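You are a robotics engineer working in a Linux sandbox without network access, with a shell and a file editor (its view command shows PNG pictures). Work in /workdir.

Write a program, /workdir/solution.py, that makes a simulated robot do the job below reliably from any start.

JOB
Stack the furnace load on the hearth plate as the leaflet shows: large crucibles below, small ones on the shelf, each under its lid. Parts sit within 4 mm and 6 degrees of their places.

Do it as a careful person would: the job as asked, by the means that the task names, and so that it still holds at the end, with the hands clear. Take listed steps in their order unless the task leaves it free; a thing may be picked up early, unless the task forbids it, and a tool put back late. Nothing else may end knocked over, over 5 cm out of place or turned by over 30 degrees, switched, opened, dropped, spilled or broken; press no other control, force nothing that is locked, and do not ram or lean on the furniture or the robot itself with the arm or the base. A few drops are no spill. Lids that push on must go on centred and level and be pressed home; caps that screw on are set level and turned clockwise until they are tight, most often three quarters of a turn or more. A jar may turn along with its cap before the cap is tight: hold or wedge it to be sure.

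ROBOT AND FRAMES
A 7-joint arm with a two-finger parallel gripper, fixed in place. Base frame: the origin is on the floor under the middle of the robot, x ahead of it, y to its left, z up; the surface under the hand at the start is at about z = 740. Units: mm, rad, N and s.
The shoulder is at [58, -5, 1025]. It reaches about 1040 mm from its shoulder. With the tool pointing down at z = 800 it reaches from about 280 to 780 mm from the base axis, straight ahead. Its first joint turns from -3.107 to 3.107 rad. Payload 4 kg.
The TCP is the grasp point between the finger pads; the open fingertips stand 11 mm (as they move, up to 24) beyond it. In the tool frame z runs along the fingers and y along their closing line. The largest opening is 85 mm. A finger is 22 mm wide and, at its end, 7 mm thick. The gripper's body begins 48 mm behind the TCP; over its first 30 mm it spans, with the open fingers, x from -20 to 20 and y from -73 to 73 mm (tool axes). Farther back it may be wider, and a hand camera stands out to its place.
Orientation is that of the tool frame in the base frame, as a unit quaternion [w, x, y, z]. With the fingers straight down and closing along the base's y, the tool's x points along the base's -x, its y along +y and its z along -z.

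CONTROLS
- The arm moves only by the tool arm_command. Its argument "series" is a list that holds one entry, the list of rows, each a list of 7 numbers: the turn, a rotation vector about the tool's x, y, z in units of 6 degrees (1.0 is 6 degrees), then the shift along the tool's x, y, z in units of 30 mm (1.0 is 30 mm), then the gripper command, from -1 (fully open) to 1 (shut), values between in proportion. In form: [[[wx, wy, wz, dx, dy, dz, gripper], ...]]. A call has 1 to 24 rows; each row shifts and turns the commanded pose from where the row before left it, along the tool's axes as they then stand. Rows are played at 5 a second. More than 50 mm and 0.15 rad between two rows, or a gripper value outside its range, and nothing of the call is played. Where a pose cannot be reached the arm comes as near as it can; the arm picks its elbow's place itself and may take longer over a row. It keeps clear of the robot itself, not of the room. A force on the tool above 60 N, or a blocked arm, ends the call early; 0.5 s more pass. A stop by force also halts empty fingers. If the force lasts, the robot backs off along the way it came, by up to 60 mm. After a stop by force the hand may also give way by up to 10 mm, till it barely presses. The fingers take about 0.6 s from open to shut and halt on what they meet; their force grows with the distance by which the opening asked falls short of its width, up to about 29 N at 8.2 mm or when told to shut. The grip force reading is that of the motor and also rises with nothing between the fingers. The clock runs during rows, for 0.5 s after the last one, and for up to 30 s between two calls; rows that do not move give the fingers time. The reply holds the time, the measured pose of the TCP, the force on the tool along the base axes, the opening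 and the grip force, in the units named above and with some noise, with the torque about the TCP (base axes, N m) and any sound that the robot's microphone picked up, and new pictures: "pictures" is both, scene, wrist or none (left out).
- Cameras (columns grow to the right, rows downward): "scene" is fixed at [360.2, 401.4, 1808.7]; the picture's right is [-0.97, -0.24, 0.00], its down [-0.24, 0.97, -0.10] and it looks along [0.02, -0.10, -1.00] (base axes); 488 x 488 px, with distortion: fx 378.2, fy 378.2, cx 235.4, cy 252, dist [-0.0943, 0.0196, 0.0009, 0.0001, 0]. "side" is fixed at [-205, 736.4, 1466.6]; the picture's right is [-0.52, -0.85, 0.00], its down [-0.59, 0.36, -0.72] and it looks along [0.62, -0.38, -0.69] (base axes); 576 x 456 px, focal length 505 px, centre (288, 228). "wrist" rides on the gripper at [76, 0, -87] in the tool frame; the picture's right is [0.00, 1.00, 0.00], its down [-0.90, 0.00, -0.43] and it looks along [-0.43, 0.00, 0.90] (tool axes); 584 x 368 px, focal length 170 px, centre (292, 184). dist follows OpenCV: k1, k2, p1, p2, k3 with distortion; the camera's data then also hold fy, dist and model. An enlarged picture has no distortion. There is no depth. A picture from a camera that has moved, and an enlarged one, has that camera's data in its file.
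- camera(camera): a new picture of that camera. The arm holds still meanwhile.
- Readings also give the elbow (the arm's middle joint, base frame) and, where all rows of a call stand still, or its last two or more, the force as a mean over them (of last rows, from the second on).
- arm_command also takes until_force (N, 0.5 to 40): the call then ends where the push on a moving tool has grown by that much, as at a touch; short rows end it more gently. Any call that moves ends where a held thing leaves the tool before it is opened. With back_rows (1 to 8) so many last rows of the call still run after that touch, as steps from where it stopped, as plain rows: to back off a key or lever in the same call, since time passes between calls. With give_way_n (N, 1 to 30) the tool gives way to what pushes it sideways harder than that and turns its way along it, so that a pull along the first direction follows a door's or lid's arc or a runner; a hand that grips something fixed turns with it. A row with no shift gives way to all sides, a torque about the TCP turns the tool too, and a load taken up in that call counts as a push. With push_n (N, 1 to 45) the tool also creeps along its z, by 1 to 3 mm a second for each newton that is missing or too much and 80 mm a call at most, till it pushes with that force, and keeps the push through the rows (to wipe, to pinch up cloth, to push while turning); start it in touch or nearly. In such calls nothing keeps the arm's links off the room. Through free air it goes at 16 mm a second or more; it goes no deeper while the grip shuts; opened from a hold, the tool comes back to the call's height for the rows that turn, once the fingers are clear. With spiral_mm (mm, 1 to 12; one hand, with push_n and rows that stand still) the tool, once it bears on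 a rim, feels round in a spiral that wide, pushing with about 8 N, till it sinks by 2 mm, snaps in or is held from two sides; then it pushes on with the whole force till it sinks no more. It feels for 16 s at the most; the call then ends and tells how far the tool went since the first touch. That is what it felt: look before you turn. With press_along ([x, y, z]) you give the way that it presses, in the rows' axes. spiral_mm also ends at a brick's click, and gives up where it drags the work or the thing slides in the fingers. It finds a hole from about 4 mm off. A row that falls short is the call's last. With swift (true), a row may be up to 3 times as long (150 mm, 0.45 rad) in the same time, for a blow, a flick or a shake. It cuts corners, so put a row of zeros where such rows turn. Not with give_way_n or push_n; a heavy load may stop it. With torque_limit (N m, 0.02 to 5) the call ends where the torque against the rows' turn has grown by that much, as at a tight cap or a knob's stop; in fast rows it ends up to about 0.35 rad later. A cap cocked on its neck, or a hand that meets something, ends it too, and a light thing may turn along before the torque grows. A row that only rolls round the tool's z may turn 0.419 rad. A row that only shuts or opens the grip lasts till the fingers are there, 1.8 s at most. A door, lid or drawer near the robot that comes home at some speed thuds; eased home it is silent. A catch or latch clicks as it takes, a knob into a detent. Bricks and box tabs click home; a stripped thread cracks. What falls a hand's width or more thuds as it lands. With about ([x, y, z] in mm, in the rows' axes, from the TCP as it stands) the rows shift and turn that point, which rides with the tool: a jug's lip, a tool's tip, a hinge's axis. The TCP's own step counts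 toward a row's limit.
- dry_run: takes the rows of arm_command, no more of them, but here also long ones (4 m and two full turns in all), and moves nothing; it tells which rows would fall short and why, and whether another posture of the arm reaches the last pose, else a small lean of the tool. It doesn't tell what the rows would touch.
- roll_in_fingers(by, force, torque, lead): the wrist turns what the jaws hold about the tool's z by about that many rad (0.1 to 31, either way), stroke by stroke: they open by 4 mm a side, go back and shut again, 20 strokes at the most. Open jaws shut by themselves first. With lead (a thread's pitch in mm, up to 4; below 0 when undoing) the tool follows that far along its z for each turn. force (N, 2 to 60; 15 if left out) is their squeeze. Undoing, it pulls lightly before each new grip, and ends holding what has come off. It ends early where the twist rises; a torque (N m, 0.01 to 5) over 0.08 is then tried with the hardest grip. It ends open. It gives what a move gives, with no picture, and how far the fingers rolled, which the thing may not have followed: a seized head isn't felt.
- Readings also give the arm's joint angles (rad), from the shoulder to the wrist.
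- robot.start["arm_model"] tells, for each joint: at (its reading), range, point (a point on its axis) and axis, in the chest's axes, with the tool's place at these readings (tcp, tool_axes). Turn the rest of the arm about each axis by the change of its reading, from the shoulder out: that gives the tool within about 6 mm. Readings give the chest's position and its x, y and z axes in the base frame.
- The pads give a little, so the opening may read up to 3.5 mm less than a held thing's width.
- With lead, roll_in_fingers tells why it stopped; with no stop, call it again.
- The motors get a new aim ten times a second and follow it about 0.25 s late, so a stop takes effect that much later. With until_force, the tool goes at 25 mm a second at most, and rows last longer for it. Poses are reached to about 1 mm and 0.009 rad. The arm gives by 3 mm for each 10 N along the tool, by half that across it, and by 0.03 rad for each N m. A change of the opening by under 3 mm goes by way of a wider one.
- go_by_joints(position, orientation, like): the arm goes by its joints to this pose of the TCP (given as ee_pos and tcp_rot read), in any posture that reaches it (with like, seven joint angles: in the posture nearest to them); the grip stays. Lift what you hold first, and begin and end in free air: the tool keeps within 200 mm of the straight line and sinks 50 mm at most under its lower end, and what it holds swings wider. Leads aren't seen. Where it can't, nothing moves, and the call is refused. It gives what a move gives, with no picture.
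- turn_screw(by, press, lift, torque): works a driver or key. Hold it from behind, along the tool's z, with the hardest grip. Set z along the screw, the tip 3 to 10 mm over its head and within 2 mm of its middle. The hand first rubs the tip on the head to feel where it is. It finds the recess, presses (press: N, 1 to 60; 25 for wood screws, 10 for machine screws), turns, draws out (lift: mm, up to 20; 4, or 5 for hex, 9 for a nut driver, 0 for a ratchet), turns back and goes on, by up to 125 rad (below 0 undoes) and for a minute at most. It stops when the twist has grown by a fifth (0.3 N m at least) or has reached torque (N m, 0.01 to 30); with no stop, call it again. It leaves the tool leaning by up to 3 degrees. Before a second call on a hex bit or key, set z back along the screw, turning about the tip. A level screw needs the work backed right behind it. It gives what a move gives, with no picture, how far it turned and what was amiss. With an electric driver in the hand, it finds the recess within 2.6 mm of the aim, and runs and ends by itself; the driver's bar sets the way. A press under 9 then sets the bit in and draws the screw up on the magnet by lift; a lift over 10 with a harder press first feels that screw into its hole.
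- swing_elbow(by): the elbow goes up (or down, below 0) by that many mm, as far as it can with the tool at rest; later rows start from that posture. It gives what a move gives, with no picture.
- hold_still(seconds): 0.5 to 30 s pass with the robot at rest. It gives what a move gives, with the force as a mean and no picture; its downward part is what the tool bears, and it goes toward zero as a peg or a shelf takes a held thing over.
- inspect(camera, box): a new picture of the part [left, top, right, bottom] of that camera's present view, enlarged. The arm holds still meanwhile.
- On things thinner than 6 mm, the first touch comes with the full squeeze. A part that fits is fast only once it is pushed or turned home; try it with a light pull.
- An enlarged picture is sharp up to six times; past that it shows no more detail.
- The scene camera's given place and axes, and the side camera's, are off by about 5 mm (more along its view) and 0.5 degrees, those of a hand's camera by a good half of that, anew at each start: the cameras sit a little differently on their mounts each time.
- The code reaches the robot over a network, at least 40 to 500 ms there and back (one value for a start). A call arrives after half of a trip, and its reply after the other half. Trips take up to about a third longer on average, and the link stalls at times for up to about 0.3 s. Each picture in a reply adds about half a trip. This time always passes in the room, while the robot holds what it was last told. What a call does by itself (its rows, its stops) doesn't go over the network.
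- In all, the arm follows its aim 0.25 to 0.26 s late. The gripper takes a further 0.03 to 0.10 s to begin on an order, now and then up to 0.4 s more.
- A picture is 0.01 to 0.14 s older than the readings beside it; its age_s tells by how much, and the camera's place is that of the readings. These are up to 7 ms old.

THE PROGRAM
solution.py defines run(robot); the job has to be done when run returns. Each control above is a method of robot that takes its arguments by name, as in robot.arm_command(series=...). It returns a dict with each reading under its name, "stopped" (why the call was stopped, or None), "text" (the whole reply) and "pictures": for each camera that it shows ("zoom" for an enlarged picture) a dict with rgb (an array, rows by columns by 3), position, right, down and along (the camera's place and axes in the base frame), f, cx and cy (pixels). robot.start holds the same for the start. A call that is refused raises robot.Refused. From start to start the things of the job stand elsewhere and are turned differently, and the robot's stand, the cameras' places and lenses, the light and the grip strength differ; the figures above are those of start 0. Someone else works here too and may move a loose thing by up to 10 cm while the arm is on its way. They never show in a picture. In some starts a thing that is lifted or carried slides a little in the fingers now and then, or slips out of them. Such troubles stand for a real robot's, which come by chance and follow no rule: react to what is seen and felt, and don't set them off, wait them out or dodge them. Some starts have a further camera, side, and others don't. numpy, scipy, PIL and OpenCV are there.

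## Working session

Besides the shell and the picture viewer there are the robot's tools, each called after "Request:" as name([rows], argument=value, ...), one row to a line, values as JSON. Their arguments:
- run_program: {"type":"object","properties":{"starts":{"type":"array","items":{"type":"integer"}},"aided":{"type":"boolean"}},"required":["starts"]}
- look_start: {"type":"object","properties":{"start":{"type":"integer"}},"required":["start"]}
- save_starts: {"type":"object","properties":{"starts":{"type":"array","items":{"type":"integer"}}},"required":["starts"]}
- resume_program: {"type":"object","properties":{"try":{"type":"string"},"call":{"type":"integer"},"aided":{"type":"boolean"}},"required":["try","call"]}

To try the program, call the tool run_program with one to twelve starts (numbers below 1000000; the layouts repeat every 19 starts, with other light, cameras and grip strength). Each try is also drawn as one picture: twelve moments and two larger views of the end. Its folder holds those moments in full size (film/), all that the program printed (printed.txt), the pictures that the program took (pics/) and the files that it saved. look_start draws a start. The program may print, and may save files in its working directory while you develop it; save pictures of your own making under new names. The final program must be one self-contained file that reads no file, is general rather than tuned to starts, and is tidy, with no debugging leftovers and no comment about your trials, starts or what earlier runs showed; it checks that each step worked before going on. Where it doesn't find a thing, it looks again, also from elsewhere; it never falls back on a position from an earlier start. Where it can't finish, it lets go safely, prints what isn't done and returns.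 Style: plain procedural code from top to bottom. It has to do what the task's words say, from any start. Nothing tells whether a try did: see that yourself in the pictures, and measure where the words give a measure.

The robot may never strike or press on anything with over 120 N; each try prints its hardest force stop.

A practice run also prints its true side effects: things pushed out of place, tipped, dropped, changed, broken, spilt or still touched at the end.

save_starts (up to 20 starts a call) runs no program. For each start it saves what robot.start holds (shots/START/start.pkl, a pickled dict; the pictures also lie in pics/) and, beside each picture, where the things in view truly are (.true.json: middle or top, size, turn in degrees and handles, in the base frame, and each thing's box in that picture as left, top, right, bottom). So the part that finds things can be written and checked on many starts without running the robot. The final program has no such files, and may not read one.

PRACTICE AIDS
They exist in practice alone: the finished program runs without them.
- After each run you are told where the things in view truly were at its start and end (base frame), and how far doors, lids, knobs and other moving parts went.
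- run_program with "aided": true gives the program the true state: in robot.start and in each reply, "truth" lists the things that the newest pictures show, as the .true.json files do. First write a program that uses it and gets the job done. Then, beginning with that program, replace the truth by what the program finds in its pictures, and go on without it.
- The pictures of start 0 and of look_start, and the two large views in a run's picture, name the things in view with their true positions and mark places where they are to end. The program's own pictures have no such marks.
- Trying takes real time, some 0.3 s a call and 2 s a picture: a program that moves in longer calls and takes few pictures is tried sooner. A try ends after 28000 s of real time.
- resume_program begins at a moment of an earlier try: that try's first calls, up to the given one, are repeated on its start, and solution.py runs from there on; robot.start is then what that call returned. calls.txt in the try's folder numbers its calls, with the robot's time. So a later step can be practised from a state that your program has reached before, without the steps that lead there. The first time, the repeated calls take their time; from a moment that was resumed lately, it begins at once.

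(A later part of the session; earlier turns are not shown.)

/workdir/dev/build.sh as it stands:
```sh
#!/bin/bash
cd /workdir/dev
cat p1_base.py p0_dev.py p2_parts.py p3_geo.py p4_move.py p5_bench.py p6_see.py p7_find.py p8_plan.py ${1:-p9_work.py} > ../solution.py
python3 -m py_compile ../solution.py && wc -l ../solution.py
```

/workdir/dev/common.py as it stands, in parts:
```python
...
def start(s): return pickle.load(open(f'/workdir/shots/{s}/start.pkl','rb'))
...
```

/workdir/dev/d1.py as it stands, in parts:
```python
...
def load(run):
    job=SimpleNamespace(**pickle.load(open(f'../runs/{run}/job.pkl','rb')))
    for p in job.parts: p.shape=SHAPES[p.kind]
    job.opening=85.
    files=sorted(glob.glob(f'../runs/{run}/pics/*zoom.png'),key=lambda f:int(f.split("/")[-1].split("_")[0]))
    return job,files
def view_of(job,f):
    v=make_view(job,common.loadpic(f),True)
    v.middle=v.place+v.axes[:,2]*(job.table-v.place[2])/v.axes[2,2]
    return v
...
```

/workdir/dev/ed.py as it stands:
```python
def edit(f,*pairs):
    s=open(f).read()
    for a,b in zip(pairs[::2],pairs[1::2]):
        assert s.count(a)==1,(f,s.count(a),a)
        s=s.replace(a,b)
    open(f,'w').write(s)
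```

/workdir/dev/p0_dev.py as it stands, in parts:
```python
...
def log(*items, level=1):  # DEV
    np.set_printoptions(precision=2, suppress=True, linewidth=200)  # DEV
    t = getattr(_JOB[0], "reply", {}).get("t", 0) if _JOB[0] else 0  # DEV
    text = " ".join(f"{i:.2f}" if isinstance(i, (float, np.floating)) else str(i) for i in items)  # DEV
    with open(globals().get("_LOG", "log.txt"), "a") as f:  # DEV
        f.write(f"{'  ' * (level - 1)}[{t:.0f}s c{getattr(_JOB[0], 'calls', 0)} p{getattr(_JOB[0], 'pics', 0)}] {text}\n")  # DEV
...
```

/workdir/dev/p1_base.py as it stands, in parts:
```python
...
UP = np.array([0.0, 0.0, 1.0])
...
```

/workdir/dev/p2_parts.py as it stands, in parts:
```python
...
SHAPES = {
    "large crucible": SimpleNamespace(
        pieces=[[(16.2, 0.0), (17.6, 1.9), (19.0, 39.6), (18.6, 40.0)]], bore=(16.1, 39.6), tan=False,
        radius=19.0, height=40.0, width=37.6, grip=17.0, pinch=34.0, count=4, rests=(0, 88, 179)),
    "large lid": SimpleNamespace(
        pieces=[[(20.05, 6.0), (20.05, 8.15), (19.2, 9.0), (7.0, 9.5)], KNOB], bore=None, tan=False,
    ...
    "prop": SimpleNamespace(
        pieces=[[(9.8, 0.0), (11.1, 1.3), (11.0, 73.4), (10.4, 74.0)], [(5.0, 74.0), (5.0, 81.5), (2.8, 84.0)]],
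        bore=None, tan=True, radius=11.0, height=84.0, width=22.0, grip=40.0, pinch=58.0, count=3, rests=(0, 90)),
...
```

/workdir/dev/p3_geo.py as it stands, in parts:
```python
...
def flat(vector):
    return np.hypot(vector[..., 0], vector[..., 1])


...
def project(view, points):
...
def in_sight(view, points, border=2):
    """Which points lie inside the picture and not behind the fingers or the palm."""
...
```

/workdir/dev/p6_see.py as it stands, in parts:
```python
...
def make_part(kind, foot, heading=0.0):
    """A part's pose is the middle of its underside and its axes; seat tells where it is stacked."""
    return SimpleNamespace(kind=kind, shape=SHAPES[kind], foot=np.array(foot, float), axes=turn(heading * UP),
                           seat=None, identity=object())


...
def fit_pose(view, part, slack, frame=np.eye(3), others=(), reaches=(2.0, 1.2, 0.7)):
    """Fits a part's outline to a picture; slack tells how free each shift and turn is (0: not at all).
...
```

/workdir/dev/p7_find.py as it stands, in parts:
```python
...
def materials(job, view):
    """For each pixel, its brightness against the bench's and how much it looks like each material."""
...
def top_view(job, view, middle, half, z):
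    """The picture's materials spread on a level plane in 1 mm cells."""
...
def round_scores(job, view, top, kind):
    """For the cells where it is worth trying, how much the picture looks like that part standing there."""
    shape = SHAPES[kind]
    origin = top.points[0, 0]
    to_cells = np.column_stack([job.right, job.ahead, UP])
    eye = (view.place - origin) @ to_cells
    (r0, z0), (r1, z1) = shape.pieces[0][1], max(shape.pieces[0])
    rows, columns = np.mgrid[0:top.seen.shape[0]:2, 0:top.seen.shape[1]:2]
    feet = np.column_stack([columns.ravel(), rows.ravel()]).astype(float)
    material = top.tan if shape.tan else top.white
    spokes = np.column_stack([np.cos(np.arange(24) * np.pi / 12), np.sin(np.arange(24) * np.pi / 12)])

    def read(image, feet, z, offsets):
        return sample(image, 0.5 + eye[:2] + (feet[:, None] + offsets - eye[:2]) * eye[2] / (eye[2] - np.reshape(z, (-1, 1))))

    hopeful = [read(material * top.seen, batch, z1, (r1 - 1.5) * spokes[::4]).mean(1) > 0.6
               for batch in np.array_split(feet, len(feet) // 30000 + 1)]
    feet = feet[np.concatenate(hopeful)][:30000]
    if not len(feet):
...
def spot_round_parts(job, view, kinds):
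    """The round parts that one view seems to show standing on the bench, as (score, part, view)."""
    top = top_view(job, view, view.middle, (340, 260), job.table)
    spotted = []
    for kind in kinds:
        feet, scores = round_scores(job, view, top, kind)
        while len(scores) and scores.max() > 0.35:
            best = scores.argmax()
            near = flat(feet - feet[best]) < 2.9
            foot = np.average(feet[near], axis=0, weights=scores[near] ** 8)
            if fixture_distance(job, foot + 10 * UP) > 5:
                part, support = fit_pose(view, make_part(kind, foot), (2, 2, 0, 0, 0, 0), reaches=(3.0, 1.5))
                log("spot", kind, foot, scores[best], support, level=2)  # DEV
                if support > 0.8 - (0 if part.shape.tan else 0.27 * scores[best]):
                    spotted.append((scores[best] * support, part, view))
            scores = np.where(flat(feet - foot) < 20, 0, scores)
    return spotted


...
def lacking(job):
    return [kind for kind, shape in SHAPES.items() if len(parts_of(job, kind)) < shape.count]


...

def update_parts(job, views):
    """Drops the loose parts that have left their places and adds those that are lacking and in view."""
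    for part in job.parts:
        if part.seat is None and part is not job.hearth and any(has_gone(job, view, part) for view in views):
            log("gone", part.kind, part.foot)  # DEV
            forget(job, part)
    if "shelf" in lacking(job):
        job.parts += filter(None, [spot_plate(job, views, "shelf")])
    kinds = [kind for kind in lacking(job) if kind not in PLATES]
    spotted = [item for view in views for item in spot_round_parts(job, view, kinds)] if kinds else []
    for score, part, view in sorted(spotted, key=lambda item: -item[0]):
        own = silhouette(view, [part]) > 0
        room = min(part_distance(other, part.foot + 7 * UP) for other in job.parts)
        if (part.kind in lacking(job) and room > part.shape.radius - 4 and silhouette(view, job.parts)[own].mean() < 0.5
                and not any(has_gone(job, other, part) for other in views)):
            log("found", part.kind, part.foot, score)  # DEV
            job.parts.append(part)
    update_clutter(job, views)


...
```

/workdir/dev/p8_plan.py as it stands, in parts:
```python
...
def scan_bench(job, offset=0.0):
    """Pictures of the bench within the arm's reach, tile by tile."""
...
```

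```bash
cd /workdir/dev; cat > d6.py <<'E'
import sys,re
src=open('d1.py').read().split("if __name__")[0]
exec(src)
for run in sys.argv[1:]:
    job,files=load(run)
    n=job.pics-4
    views=[view_of(job,f) for f in files[:n]]
    L=open(f'../runs/{run}/log.txt').read().split('\n')
    true=[np.array(re.search(r'\[([^\]]*)\] lean',l.split('PLAN prop')[1]).group(1).split(),float) for l in L if 'PLAN prop' in l]
    job.parts=[job.hearth]
    rows=[]
    for i,v in enumerate(views):
        open(_LOG,'w').close()
        spot_round_parts(job,v,['prop'])
        for l in open(_LOG):
            m=re.search(r'spot prop \[([^\]]*)\] (\S+) (\S+)',l)
            p=np.array(m.group(1).split(),float)
            rows.append((i,p,float(m.group(2)),float(m.group(3))))
    print(run)
    for t in true:
        print('  ',t[:2].round(),[(i,round(float(flat(p-t))),s,u) for i,p,s,u in rows if flat(p-t)<12])
    print('   false',[(i,*p[:2].round().astype(int).tolist(),s,u) for i,p,s,u in rows if u>0.55 and all(flat(p-t)>=12 for t in true)])
E
python3 d6.py $(cd ../runs; ls -d 014* 013* 009_start7 009_start10)
```

```text
009_start10
   [493. 472.] [(5, 4, 0.58, 0.82), (6, 3, 0.65, 0.77)]
   [319. 494.] [(1, 3, 0.64, 0.67), (6, 7, 0.54, 0.82), (7, 2, 0.54, 0.99)]
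   [517. 173.] [(2, 2, 0.64, 0.8)]
   false [(2, 314, 509, 0.46, 0.76), (5, 258, 512, 0.55, 0.68), (5, 303, 499, 0.47, 0.76)]
009_start7
   [418. 508.] [(1, 2, 0.64, 0.88), (2, 3, 0.56, 0.89), (6, 10, 0.52, 0.84), (7, 7, 0.51, 0.73), (8, 4, 0.58, 0.82)]
   [458. 602.] [(7, 3, 0.62, 0.87), (8, 4, 0.53, 0.79)]
   [724. 326.] [(6, 1, 0.64, 0.82), (7, 2, 0.62, 0.89)]
   false [(4, 468, 290, 0.37, 0.81)]
013_start112
   [635. 211.] [(6, 5, 0.51, 0.56), (7, 3, 0.53, 0.86)]
   [635. 212.] [(6, 5, 0.51, 0.56), (7, 4, 0.53, 0.86)]
   [495. 318.] []
   [636. 212.] [(6, 5, 0.51, 0.56), (7, 5, 0.53, 0.86)]
   [ 566. -190.] [(2, 2, 0.66, 0.75), (5, 6, 0.5, 0.72)]
   [ 664. -319.] [(5, 3, 0.49, 0.95)]
   false [(0, 455, 102, 0.57, 0.56)]
013_start121
   [417. 507.] [(1, 1, 0.67, 0.96), (2, 3, 0.54, 0.94), (6, 11, 0.46, 0.79), (7, 6, 0.49, 0.71), (8, 4, 0.56, 0.78)]
   [415. 508.] [(1, 4, 0.67, 0.96), (2, 3, 0.54, 0.94), (6, 8, 0.46, 0.79), (7, 4, 0.49, 0.71), (8, 6, 0.56, 0.78)]
   [457. 601.] [(7, 3, 0.6, 0.89), (8, 3, 0.55, 0.73)]
   [723. 325.] [(6, 1, 0.62, 0.8), (7, 2, 0.65, 0.81)]
   [406. 509.] [(2, 10, 0.54, 0.94), (6, 2, 0.46, 0.79), (7, 5, 0.49, 0.71), (8, 12, 0.56, 0.78)]
   false []
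013_start122
   [509. 469.] [(6, 7, 0.59, 0.73), (7, 2, 0.55, 0.79), (8, 2, 0.6, 0.89)]
   [441. 548.] [(6, 6, 0.48, 0.89), (7, 3, 0.58, 0.88), (8, 4, 0.61, 0.74)]
   [367. 519.] [(1, 1, 0.65, 1.0), (2, 2, 0.58, 0.8), (6, 10, 0.55, 0.75), (7, 8, 0.56, 0.55), (8, 5, 0.56, 0.71), (9, 3, 0.58, 0.83)]
   [440. 549.] [(6, 4, 0.48, 0.89), (7, 2, 0.58, 0.88), (8, 5, 0.61, 0.74)]
   [299. 478.] []
   false [(4, 431, 239, 0.49, 0.56)]
013_start136
   [488. 556.] [(5, 6, 0.63, 0.52), (6, 2, 0.65, 0.73)]
   [520. 388.] [(2, 2, 0.64, 0.6), (3, 4, 0.55, 0.8), (4, 11, 0.5, 0.58), (5, 8, 0.54, 0.71)]
   [520. 386.] [(2, 3, 0.64, 0.6), (3, 6, 0.55, 0.8), (4, 11, 0.5, 0.58), (5, 7, 0.54, 0.71)]
   [376. 273.] [(1, 2, 0.6, 1.0), (2, 3, 0.63, 0.84)]
   false [(6, 526, 373, 0.47, 0.67)]
014_start201
   [498. 339.] [(2, 3, 0.66, 0.75), (3, 8, 0.46, 0.65), (4, 11, 0.51, 0.69), (5, 10, 0.44, 0.71), (6, 3, 0.52, 0.96)]
   [515. 467.] [(4, 10, 0.48, 0.46), (5, 2, 0.52, 0.88), (6, 2, 0.63, 0.86)]
   [556. 363.] [(4, 12, 0.44, 0.42), (5, 4, 0.56, 0.79)]
   false [(2, 538, 345, 0.42, 0.6)]
014_start202
   [621. 431.] [(6, 3, 0.54, 0.81), (7, 3, 0.66, 0.75)]
   [229. 507.] [(0, 3, 0.58, 0.83), (1, 1, 0.52, 0.75), (2, 4, 0.52, 0.87)]
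   [481. 164.] [(2, 2, 0.61, 0.97), (3, 2, 0.63, 0.83)]
   false [(3, 460, 237, 0.36, 0.64), (5, 614, 442, 0.49, 0.79)]
014_start203
   [605. 457.] [(4, 11, 0.54, 0.47), (5, 1, 0.57, 0.75), (6, 2, 0.63, 0.89)]
   [223. 554.] [(0, 3, 0.61, 0.73), (1, 3, 0.67, 0.78), (2, 5, 0.61, 0.76)]
   [698. 320.] [(5, 2, 0.54, 0.9)]
   false [(2, 366, 360, 0.46, 0.65), (3, 363, 365, 0.47, 0.58)]
014_start205
   [206. 582.] []
   [158. 529.] []
   [342. 598.] [(0, 1, 0.83, 1.0), (1, 3, 0.58, 0.89), (6, 10, 0.48, 0.61), (7, 6, 0.55, 0.59), (8, 3, 0.57, 0.76)]
   [582. 255.] [(1, 2, 0.64, 0.85), (2, 2, 0.64, 0.72), (6, 2, 0.38, 0.94)]
   [720. 278.] [(4, 7, 0.53, 0.34), (5, 3, 0.64, 0.72)]
   false []
014_start206
   [598. 375.] [(6, 3, 0.56, 0.84), (7, 3, 0.63, 0.78)]
   [518. 445.] [(6, 11, 0.5, 0.43), (7, 2, 0.55, 0.83), (8, 2, 0.66, 0.95)]
   [467. 139.] [(2, 2, 0.65, 0.91), (3, 2, 0.59, 0.81)]
   false [(2, 343, 330, 0.45, 0.58), (3, 462, 210, 0.46, 0.64), (5, 584, 388, 0.43, 0.79)]
014_start207
   [ 565. -189.] [(2, 3, 0.64, 0.78), (5, 10, 0.55, 0.79)]
   [635. 211.] [(5, 9, 0.58, 0.86), (6, 6, 0.59, 0.52), (7, 2, 0.58, 0.88)]
   [ 664. -319.] [(5, 2, 0.56, 0.99)]
   false [(0, 360, 71, 0.38, 0.61)]
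014_start208
   [620. 342.] [(6, 2, 0.55, 0.86), (7, 2, 0.62, 0.83)]
   [480. 508.] [(6, 7, 0.53, 0.88), (7, 4, 0.53, 0.83), (8, 2, 0.61, 0.8)]
   [322. 552.] [(0, 2, 0.61, 0.96), (1, 2, 0.7, 0.98), (2, 6, 0.56, 0.86), (7, 10, 0.48, 0.49), (8, 5, 0.62, 0.63), (9, 4, 0.52, 0.92)]
   false [(6, 436, 547, 0.49, 0.67), (6, 459, 529, 0.37, 0.62)]
```

```bash
cd /workdir/dev; sed -i 's/(11.1, 1.3), (11.0, 73.4)/(11.05, 1.3), (11.05, 73.4)/' p2_parts.py; ./build.sh;  python3 d6.py $(cd ../runs; ls -d 014* 013* 009_start7 009_start10 009_start8)
```

```text
1595 ../solution.py
009_start10
   [493. 472.] [(5, 0, 0.59, 0.83), (6, 1, 0.83, 0.76)]
   [319. 494.] [(1, 2, 0.77, 0.66)]
   [517. 173.] [(2, 0, 0.84, 0.8), (3, 1, 0.51, 0.76)]
   false []
009_start7
   [418. 508.] [(1, 1, 0.58, 0.87), (2, 2, 0.47, 0.92), (7, 0, 0.53, 0.75)]
   [458. 602.] [(7, 0, 0.67, 0.87), (8, 1, 0.72, 0.77)]
   [724. 326.] [(5, 1, 0.48, 0.86), (6, 1, 0.9, 0.83)]
   false [(3, 510, 227, 0.41, 0.57)]
009_start8
   false [(7, 508, 469, 0.66, 0.84), (7, 441, 547, 0.47, 0.87)]
013_start112
   [635. 211.] [(6, 1, 0.53, 0.83), (7, 1, 0.68, 0.85)]
   [635. 212.] [(6, 1, 0.53, 0.83), (7, 1, 0.68, 0.85)]
   [495. 318.] []
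   [636. 212.] [(6, 1, 0.53, 0.83), (7, 2, 0.68, 0.85)]
   [ 566. -190.] [(2, 0, 0.83, 0.76), (3, 1, 0.6, 0.69)]
   [ 664. -319.] [(4, 1, 0.56, 0.87)]
   false []
013_start121
   [417. 507.] [(2, 2, 0.36, 0.96), (7, 1, 0.48, 0.73), (8, 1, 0.6, 0.78)]
   [415. 508.] [(2, 4, 0.36, 0.96), (7, 2, 0.48, 0.73), (8, 2, 0.6, 0.78)]
   [457. 601.] [(7, 0, 0.6, 0.9), (8, 1, 0.82, 0.71)]
   [723. 325.] [(5, 1, 0.51, 0.85), (6, 1, 0.81, 0.8)]
   [406. 509.] [(7, 10, 0.48, 0.73), (8, 10, 0.6, 0.78)]
   false []
013_start122
   [509. 469.] [(6, 0, 0.49, 0.79), (7, 1, 0.81, 0.8), (8, 1, 0.63, 0.89)]
   [441. 548.] [(7, 1, 0.73, 0.89), (8, 1, 0.58, 0.73)]
   [367. 519.] [(7, 0, 0.47, 0.77), (8, 1, 0.6, 0.78)]
   [440. 549.] [(7, 1, 0.73, 0.89), (8, 2, 0.58, 0.73)]
   [299. 478.] []
   false []
013_start136
   [488. 556.] [(5, 1, 0.58, 0.81), (6, 0, 0.7, 0.75)]
   [520. 388.] [(2, 1, 0.65, 0.61), (3, 2, 0.54, 0.81), (4, 1, 0.5, 0.87), (5, 0, 0.53, 0.76)]
   [520. 386.] [(2, 2, 0.65, 0.61), (3, 4, 0.54, 0.81), (4, 1, 0.5, 0.87), (5, 1, 0.53, 0.76)]
   [376. 273.] [(2, 2, 0.65, 0.84)]
   false []
014_start201
   [498. 339.] [(2, 2, 0.7, 0.74), (3, 3, 0.45, 0.84), (5, 1, 0.54, 0.8)]
   [515. 467.] [(4, 1, 0.55, 0.78), (5, 0, 0.9, 0.88), (6, 0, 0.7, 0.86)]
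   [556. 363.] [(4, 1, 0.52, 0.78), (5, 0, 0.62, 0.8)]
   false []
014_start202
   [621. 431.] [(6, 0, 0.68, 0.79), (7, 1, 0.73, 0.73)]
   [229. 507.] [(0, 1, 0.68, 0.81), (1, 1, 0.95, 0.76), (2, 1, 0.57, 0.9)]
   [481. 164.] [(3, 1, 0.72, 0.82), (4, 1, 0.45, 0.76)]
   false [(0, 97, 587, 0.46, 0.56), (3, 476, 257, 0.41, 0.73)]
014_start203
   [605. 457.] [(4, 0, 0.53, 0.75), (5, 1, 0.75, 0.76)]
   [223. 554.] [(0, 1, 0.76, 0.76), (1, 1, 0.67, 0.78)]
   [698. 320.] [(4, 1, 0.55, 0.83)]
   false [(2, 366, 360, 0.42, 0.56)]
014_start205
   [206. 582.] []
   [158. 529.] []
   [342. 598.] [(0, 1, 0.6, 1.0), (6, 1, 0.46, 0.87), (7, 1, 0.53, 0.87), (8, 1, 0.68, 0.75)]
   [582. 255.] [(2, 1, 0.77, 0.73), (3, 1, 0.55, 0.81)]
   [720. 278.] [(4, 1, 0.54, 0.71), (5, 1, 0.67, 0.74)]
   false []
014_start206
   [598. 375.] [(6, 0, 0.7, 0.85), (7, 1, 0.7, 0.76)]
   [518. 445.] [(6, 0, 0.48, 0.81), (7, 1, 0.75, 0.82)]
   [467. 139.] [(2, 0, 0.69, 0.9), (3, 1, 0.79, 0.81)]
   false []
014_start207
   [ 565. -189.] [(2, 2, 0.85, 0.78), (3, 1, 0.56, 0.79)]
   [635. 211.] [(6, 1, 0.52, 0.88), (7, 0, 0.64, 0.9)]
   [ 664. -319.] [(4, 2, 0.67, 0.85)]
   false []
014_start208
   [620. 342.] [(5, 1, 0.49, 0.79), (6, 1, 0.92, 0.86), (7, 0, 0.69, 0.84)]
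   [480. 508.] [(7, 1, 0.8, 0.82), (8, 0, 0.72, 0.8)]
   [322. 552.] [(1, 2, 0.53, 0.98), (7, 2, 0.5, 0.86), (8, 3, 0.66, 0.72), (9, 2, 0.75, 0.91)]
   false []
```

```bash
cd /workdir/dev; python3 - <<'E'
from ed import edit
edit('p7_find.py','''        while len(scores) and scores.max() > 0.35:''','''        while len(scores) and scores.max() > (0.45 if SHAPES[kind].tan else 0.35):''',
'''support > 0.8 - (0 if part.shape.tan else 0.27 * scores[best]):''','''support > 0.8 - 0.27 * scores[best]:''')
edit('p8_plan.py','''            update_parts(job, views)
            return
''','''            update_parts(job, views)
            if lacking(job):
                update_parts(job, scan_bench(job, 45.0))
            return
''')
E
./build.sh; python3 d1.py $(cd ../runs; ls -d 007* 009* 01[234]*)
```

```text
1597 ../solution.py
007_start0 8 lack [] lc .96 .95 .86 .74 | ll .92 .91 .86 .84 | pp .61 .56 .55 | sc .98 .97 .88 .87 | sl .93 .92 .92 .77 ['0.94'] 4.2
007_start1 10 lack [] lc 1.0 .99 .83 .81 | ll .94 .94 .91 .83 | pp .82 .68 .64 | sc 1.0 .97 .93 .89 | sl .99 .95 .89 .79 ['0.94'] 4.8
007_start2 8 lack [] lc 1.0 1.0 .97 .89 | ll 1.0 .92 .83 .62 | pp .61 .58 .56 | sc .98 .96 .93 .84 | sl .93 .91 .89 .83 ['0.94'] 4.0
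007_start3 8 lack [] lc .99 .98 .92 .89 | ll 1.0 .88 .81 .81 | pp .60 .57 .50 | sc 1.0 .91 .88 .85 | sl .95 .93 .88 .83 ['0.94'] 4.3
007_start4 8 lack [] lc 1.0 .99 .95 .60 | ll .93 .88 .83 .79 | pp .79 .64 .63 | sc 1.0 .99 .96 .91 | sl .93 .92 .92 .90 ['0.95'] 4.3
007_start6 8 lack [] lc 1.0 .99 .88 .78 | ll .96 .93 .91 .63 | pp .79 .69 .61 | sc 1.0 .99 .98 .85 | sl 1.0 .92 .92 .89 ['0.94'] 4.2
009_start10 8 lack [] lc .93 .93 .84 .83 | ll .92 .92 .90 .86 | pp .68 .63 .51 | sc 1.0 .99 .93 .85 | sl .96 .96 .91 .84 ['0.93'] 4.1
009_start3 8 lack [] lc 1.0 .97 .89 .86 | ll .98 .97 .90 .84 | pp .54 .52 .51 | sc 1.0 .92 .87 .85 | sl .96 .95 .93 .83 ['0.94'] 4.2
009_start5 10 lack [] lc .99 .97 .92 .92 | ll .96 .92 .89 .85 | pp .76 .62 .57 | sc .99 .96 .92 .80 | sl .94 .92 .91 .80 ['0.94'] 5.4
009_start6 8 lack [] lc 1.0 .97 .94 .75 | ll .98 .93 .92 .70 | pp .87 .72 .63 | sc .98 .98 .93 .85 | sl .93 .93 .88 .82 ['0.94'] 4.3
009_start7 10 lack [] lc .99 .91 .84 .76 | ll .93 .93 .89 .87 | pp .75 .58 .51 | sc .97 .95 .87 .86 | sl .98 .95 .93 .78 ['0.94'] 4.9
009_start8 10 lack ['prop'] lc .98 .95 .88 .82 | ll .98 .96 .93 .92 | pp .56 .41 | sc .99 .98 .89 .81 | sl .96 .95 .86 .85 ['0.94'] 4.9
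012_start102 10 lack [] lc 1.0 .89 .86 .81 | ll 1.0 .98 .97 .95 | pp .60 .58 .44 | sc 1.0 1.0 .88 .85 | sl .96 .95 .93 .79 ['0.94'] 5.1
012_start109 10 lack [] lc 1.0 1.0 1.0 .95 | ll .97 .93 .91 .87 | pp .68 .63 .62 | sc 1.0 .97 .95 .91 | sl .98 .98 .95 .83 ['0.94'] 5.2
012_start116 8 lack [] lc 1.0 1.0 .97 .86 | ll .98 .98 .90 .88 | pp .65 .60 .54 | sc .99 .94 .89 .84 | sl .95 .93 .90 .88 ['0.94'] 4.5
012_start124 10 lack [] lc .93 .91 .79 .71 | ll .93 .91 .88 .88 | pp .69 .61 .57 | sc 1.0 .99 .94 .84 | sl .96 .86 .84 .81 ['0.92'] 5.1
013_start112 8 lack [] lc .97 .95 .94 .93 | ll .91 .89 .88 .82 | pp .63 .58 .49 | sc .98 .88 .88 .81 | sl .98 .96 .91 .88 ['0.93'] 4.1
013_start121 10 lack [] lc 1.0 .96 .96 .85 | ll .96 .95 .85 .83 | pp .65 .58 .47 | sc 1.0 1.0 .89 .83 | sl .93 .92 .87 .78 ['0.95'] 4.8
013_start122 10 lack [] lc 1.0 .96 .96 .92 | ll .88 .87 .86 .83 | pp .65 .65 .47 | sc .99 .97 .96 .93 | sl .96 .94 .90 .89 ['0.96'] 4.6
013_start136 8 lack [] lc .99 .99 .98 .90 | ll .92 .86 .83 .81 | pp .55 .52 .44 | sc 1.0 .85 .84 .83 | sl .96 .90 .87 .84 ['0.95'] 3.7
014_start201 8 lack [] lc 1.0 .97 .93 .85 | ll .93 .92 .88 .88 | pp .79 .52 .50 | sc 1.0 1.0 1.0 .96 | sl .92 .88 .87 .85 ['0.92'] 3.5
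014_start202 10 lack [] lc .98 .96 .94 .84 | ll .93 .90 .90 .88 | pp .72 .59 .54 | sc 1.0 .99 .89 .87 | sl .94 .89 .86 .80 ['0.94'] 4.7
014_start203 8 lack [] lc .99 .95 .91 .73 | ll .93 .90 .89 .83 | pp .57 .57 .46 | sc 1.0 .99 .95 .83 | sl .95 .87 .86 .85 ['0.94'] 4.0
014_start205 9 lack [] lc 1.0 .97 .91 .58 | ll .96 .93 .88 .85 | pp .60 .56 .49 | sc 1.0 .98 .96 .85 | sl .99 .89 .86 .83 ['0.95'] 4.4
014_start206 10 lack [] lc .99 .99 .93 .88 | ll .93 .92 .92 .91 | pp .64 .61 .59 | sc 1.0 .99 .84 .79 | sl 1.0 .94 .89 .89 ['0.94'] 4.9
014_start207 8 lack [] lc 1.0 .99 .95 .85 | ll .97 .93 .88 .75 | pp .66 .57 .57 | sc 1.0 .93 .89 .82 | sl .99 .92 .89 .85 ['0.93'] 3.9
014_start208 10 lack [] lc .98 .97 .89 .83 | ll 1.0 .99 .94 .79 | pp .79 .69 .65 | sc .99 .98 .97 .87 | sl .93 .91 .89 .85 ['0.95'] 4.7
```

```bash
cd /workdir/dev; cat > d7.py <<'E'
import sys,re
src=open('d1.py').read().split("if __name__")[0]
exec(src)
run=sys.argv[1];t=np.array([float(sys.argv[2]),float(sys.argv[3]),740])
job,files=load(run)
views=[view_of(job,f) for f in files[:job.pics-4]]
ims=[]
for i,v in enumerate(views):
    if not in_sight(v,np.array([t,t+80*UP])).all(): continue
    top=top_view(job,v,v.middle,(340,260),job.table)
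    feet,sc=round_scores(job,v,top,'prop')
    near=flat(feet-t)<4 if len(sc) else []
    print(i,sc[near].max() if np.any(near) else None, fit_pose(v,make_part('prop',t),(2,2,0,0,0,0),reaches=(3,1.5))[1])
    c=project(v,t+40*UP).astype(int)
    im=np.pad(v.rgb.astype(np.uint8),((50,50),(50,50),(0,0)))[c[1]:c[1]+100,c[0]:c[0]+100]
    m=np.pad((materials(job,v)['tan']*255).astype(np.uint8),50)[c[1]:c[1]+100,c[0]:c[0]+100]
    ims.append(cv2.resize(np.vstack([im,np.dstack([m]*3)]),None,fx=2.5,fy=2.5))
cv2.imwrite('/tmp/a.png',np.hstack(ims)[...,::-1])
E
python3 d7.py 009_start8 367 519
```

```text
7 None 0.7647058823529411
8 0.3169178 0.7872340425531915
```

View /tmp/a.png

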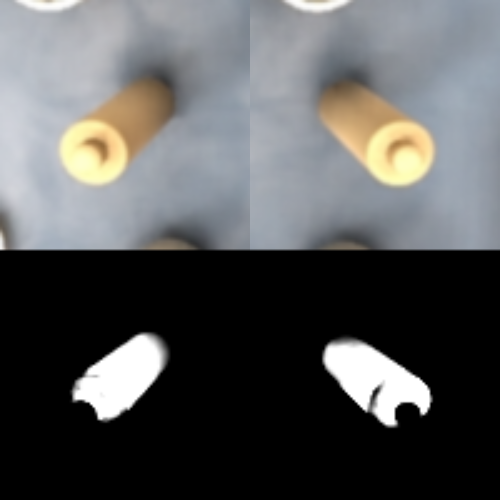

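```bash
cd /workdir/dev; python3 - <<'E'
from ed import edit
edit('p7_find.py','''    material = top.tan if shape.tan else top.white
''','''    material = np.maximum(top.tan, top.glare * cv2.dilate(top.tan, np.ones((15, 15)))) if shape.tan else top.white
''')
E
./build.sh; python3 d7.py 009_start8 367 519; python3 d6.py $(cd ../runs; ls -d 014* 013_start122 009_start7 009_start10 009_start8)
```

```text
1597 ../solution.py
7 0.5356607 0.7647058823529411
8 0.52400583 0.7872340425531915
009_start10
   [493. 472.] [(5, 0, 0.59, 0.83), (6, 1, 0.83, 0.76)]
   [319. 494.] [(1, 2, 0.77, 0.66)]
   [517. 173.] [(2, 0, 0.84, 0.8), (3, 1, 0.51, 0.76)]
   false []
009_start7
   [418. 508.] [(1, 1, 0.58, 0.87), (2, 2, 0.47, 0.89), (7, 0, 0.53, 0.75)]
   [458. 602.] [(7, 0, 0.67, 0.87), (8, 1, 0.72, 0.77)]
   [724. 326.] [(5, 1, 0.48, 0.86), (6, 1, 0.9, 0.83)]
   false []
009_start8
   false [(6, 508, 469, 0.5, 0.75), (7, 508, 469, 0.66, 0.84), (7, 440, 548, 0.6, 0.85), (7, 366, 519, 0.54, 0.76), (8, 440, 548, 0.61, 0.75), (8, 366, 520, 0.52, 0.78)]
013_start122
   [509. 469.] [(6, 0, 0.49, 0.79), (7, 1, 0.81, 0.8), (8, 1, 0.63, 0.89)]
   [441. 548.] [(7, 1, 0.73, 0.89), (8, 1, 0.58, 0.73)]
   [367. 519.] [(7, 0, 0.47, 0.77), (8, 1, 0.6, 0.78)]
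   [440. 549.] [(7, 1, 0.73, 0.89), (8, 2, 0.58, 0.73)]
   [299. 478.] []
   false []
014_start201
   [498. 339.] [(2, 2, 0.7, 0.74), (3, 3, 0.45, 0.84), (5, 1, 0.54, 0.8)]
   [515. 467.] [(4, 1, 0.55, 0.78), (5, 0, 0.9, 0.88), (6, 0, 0.7, 0.86)]
   [556. 363.] [(4, 1, 0.52, 0.78), (5, 0, 0.62, 0.8)]
   false []
014_start202
   [621. 431.] [(6, 0, 0.68, 0.79), (7, 1, 0.73, 0.73)]
   [229. 507.] [(0, 1, 0.66, 0.8), (1, 1, 0.95, 0.76), (2, 1, 0.57, 0.9)]
   [481. 164.] [(3, 1, 0.72, 0.82), (4, 1, 0.45, 0.76)]
   false []
014_start203
   [605. 457.] [(4, 0, 0.53, 0.75), (5, 1, 0.75, 0.76)]
   [223. 554.] [(0, 1, 0.76, 0.76), (1, 1, 0.67, 0.78)]
   [698. 320.] [(4, 1, 0.55, 0.83)]
   false []
014_start205
   [206. 582.] []
   [158. 529.] []
   [342. 598.] [(0, 1, 0.6, 1.0), (6, 1, 0.46, 0.87), (7, 1, 0.53, 0.87), (8, 4, 0.54, 0.76)]
   [582. 255.] [(2, 1, 0.77, 0.73), (3, 1, 0.55, 0.81)]
   [720. 278.] [(4, 1, 0.54, 0.71), (5, 1, 0.67, 0.74)]
   false []
014_start206
   [598. 375.] [(6, 0, 0.7, 0.85), (7, 1, 0.7, 0.76)]
   [518. 445.] [(6, 0, 0.48, 0.81), (7, 1, 0.75, 0.82)]
   [467. 139.] [(2, 0, 0.69, 0.9), (3, 1, 0.79, 0.81)]
   false []
014_start207
   [ 565. -189.] [(2, 2, 0.85, 0.78), (3, 1, 0.56, 0.79)]
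   [635. 211.] [(6, 1, 0.52, 0.88), (7, 0, 0.64, 0.89)]
   [ 664. -319.] [(4, 2, 0.67, 0.85)]
   false []
014_start208
   [620. 342.] [(5, 1, 0.49, 0.79), (6, 1, 0.92, 0.86), (7, 0, 0.69, 0.84)]
   [480. 508.] [(7, 1, 0.8, 0.82), (8, 0, 0.72, 0.8)]
   [322. 552.] [(1, 2, 0.53, 0.98), (7, 2, 0.5, 0.86), (8, 3, 0.66, 0.72), (9, 2, 0.75, 0.91)]
   false []
```

```bash
cd /workdir; ls runs/014_start203 | grep -v "^ov_"; cat runs/014_start203/printed.txt | head -5 | cut -c1-200; python3 - <<'E'
import pickle,glob,numpy as np
v=[]
for f in sorted(glob.glob('shots/*/start.pkl')):
    s=pickle.load(open(f,'rb'))
    j=s['arm_model']['joints'] if 'joints' in s['arm_model'] else None
    v.append(list(s['chest position'])+list(j[1]['point'] if j else []))
v=np.array(v);print(len(v),v.min(0),v.max(0))
E
awk 'length>120 && !/# DEV/' solution.py | wc -l
```

```text
calls.txt
film
film.png
job.pkl
log.txt
pics
printed.txt
solution.py
states.pkl
Stopped: not every shelf could be put in its place. Steps not done: shelf, small crucible, small lid.
59 [-2.0000e-01 -3.0000e-01  1.0246e+03] [2.000e-01 2.000e-01 1.025e+03]
14
```

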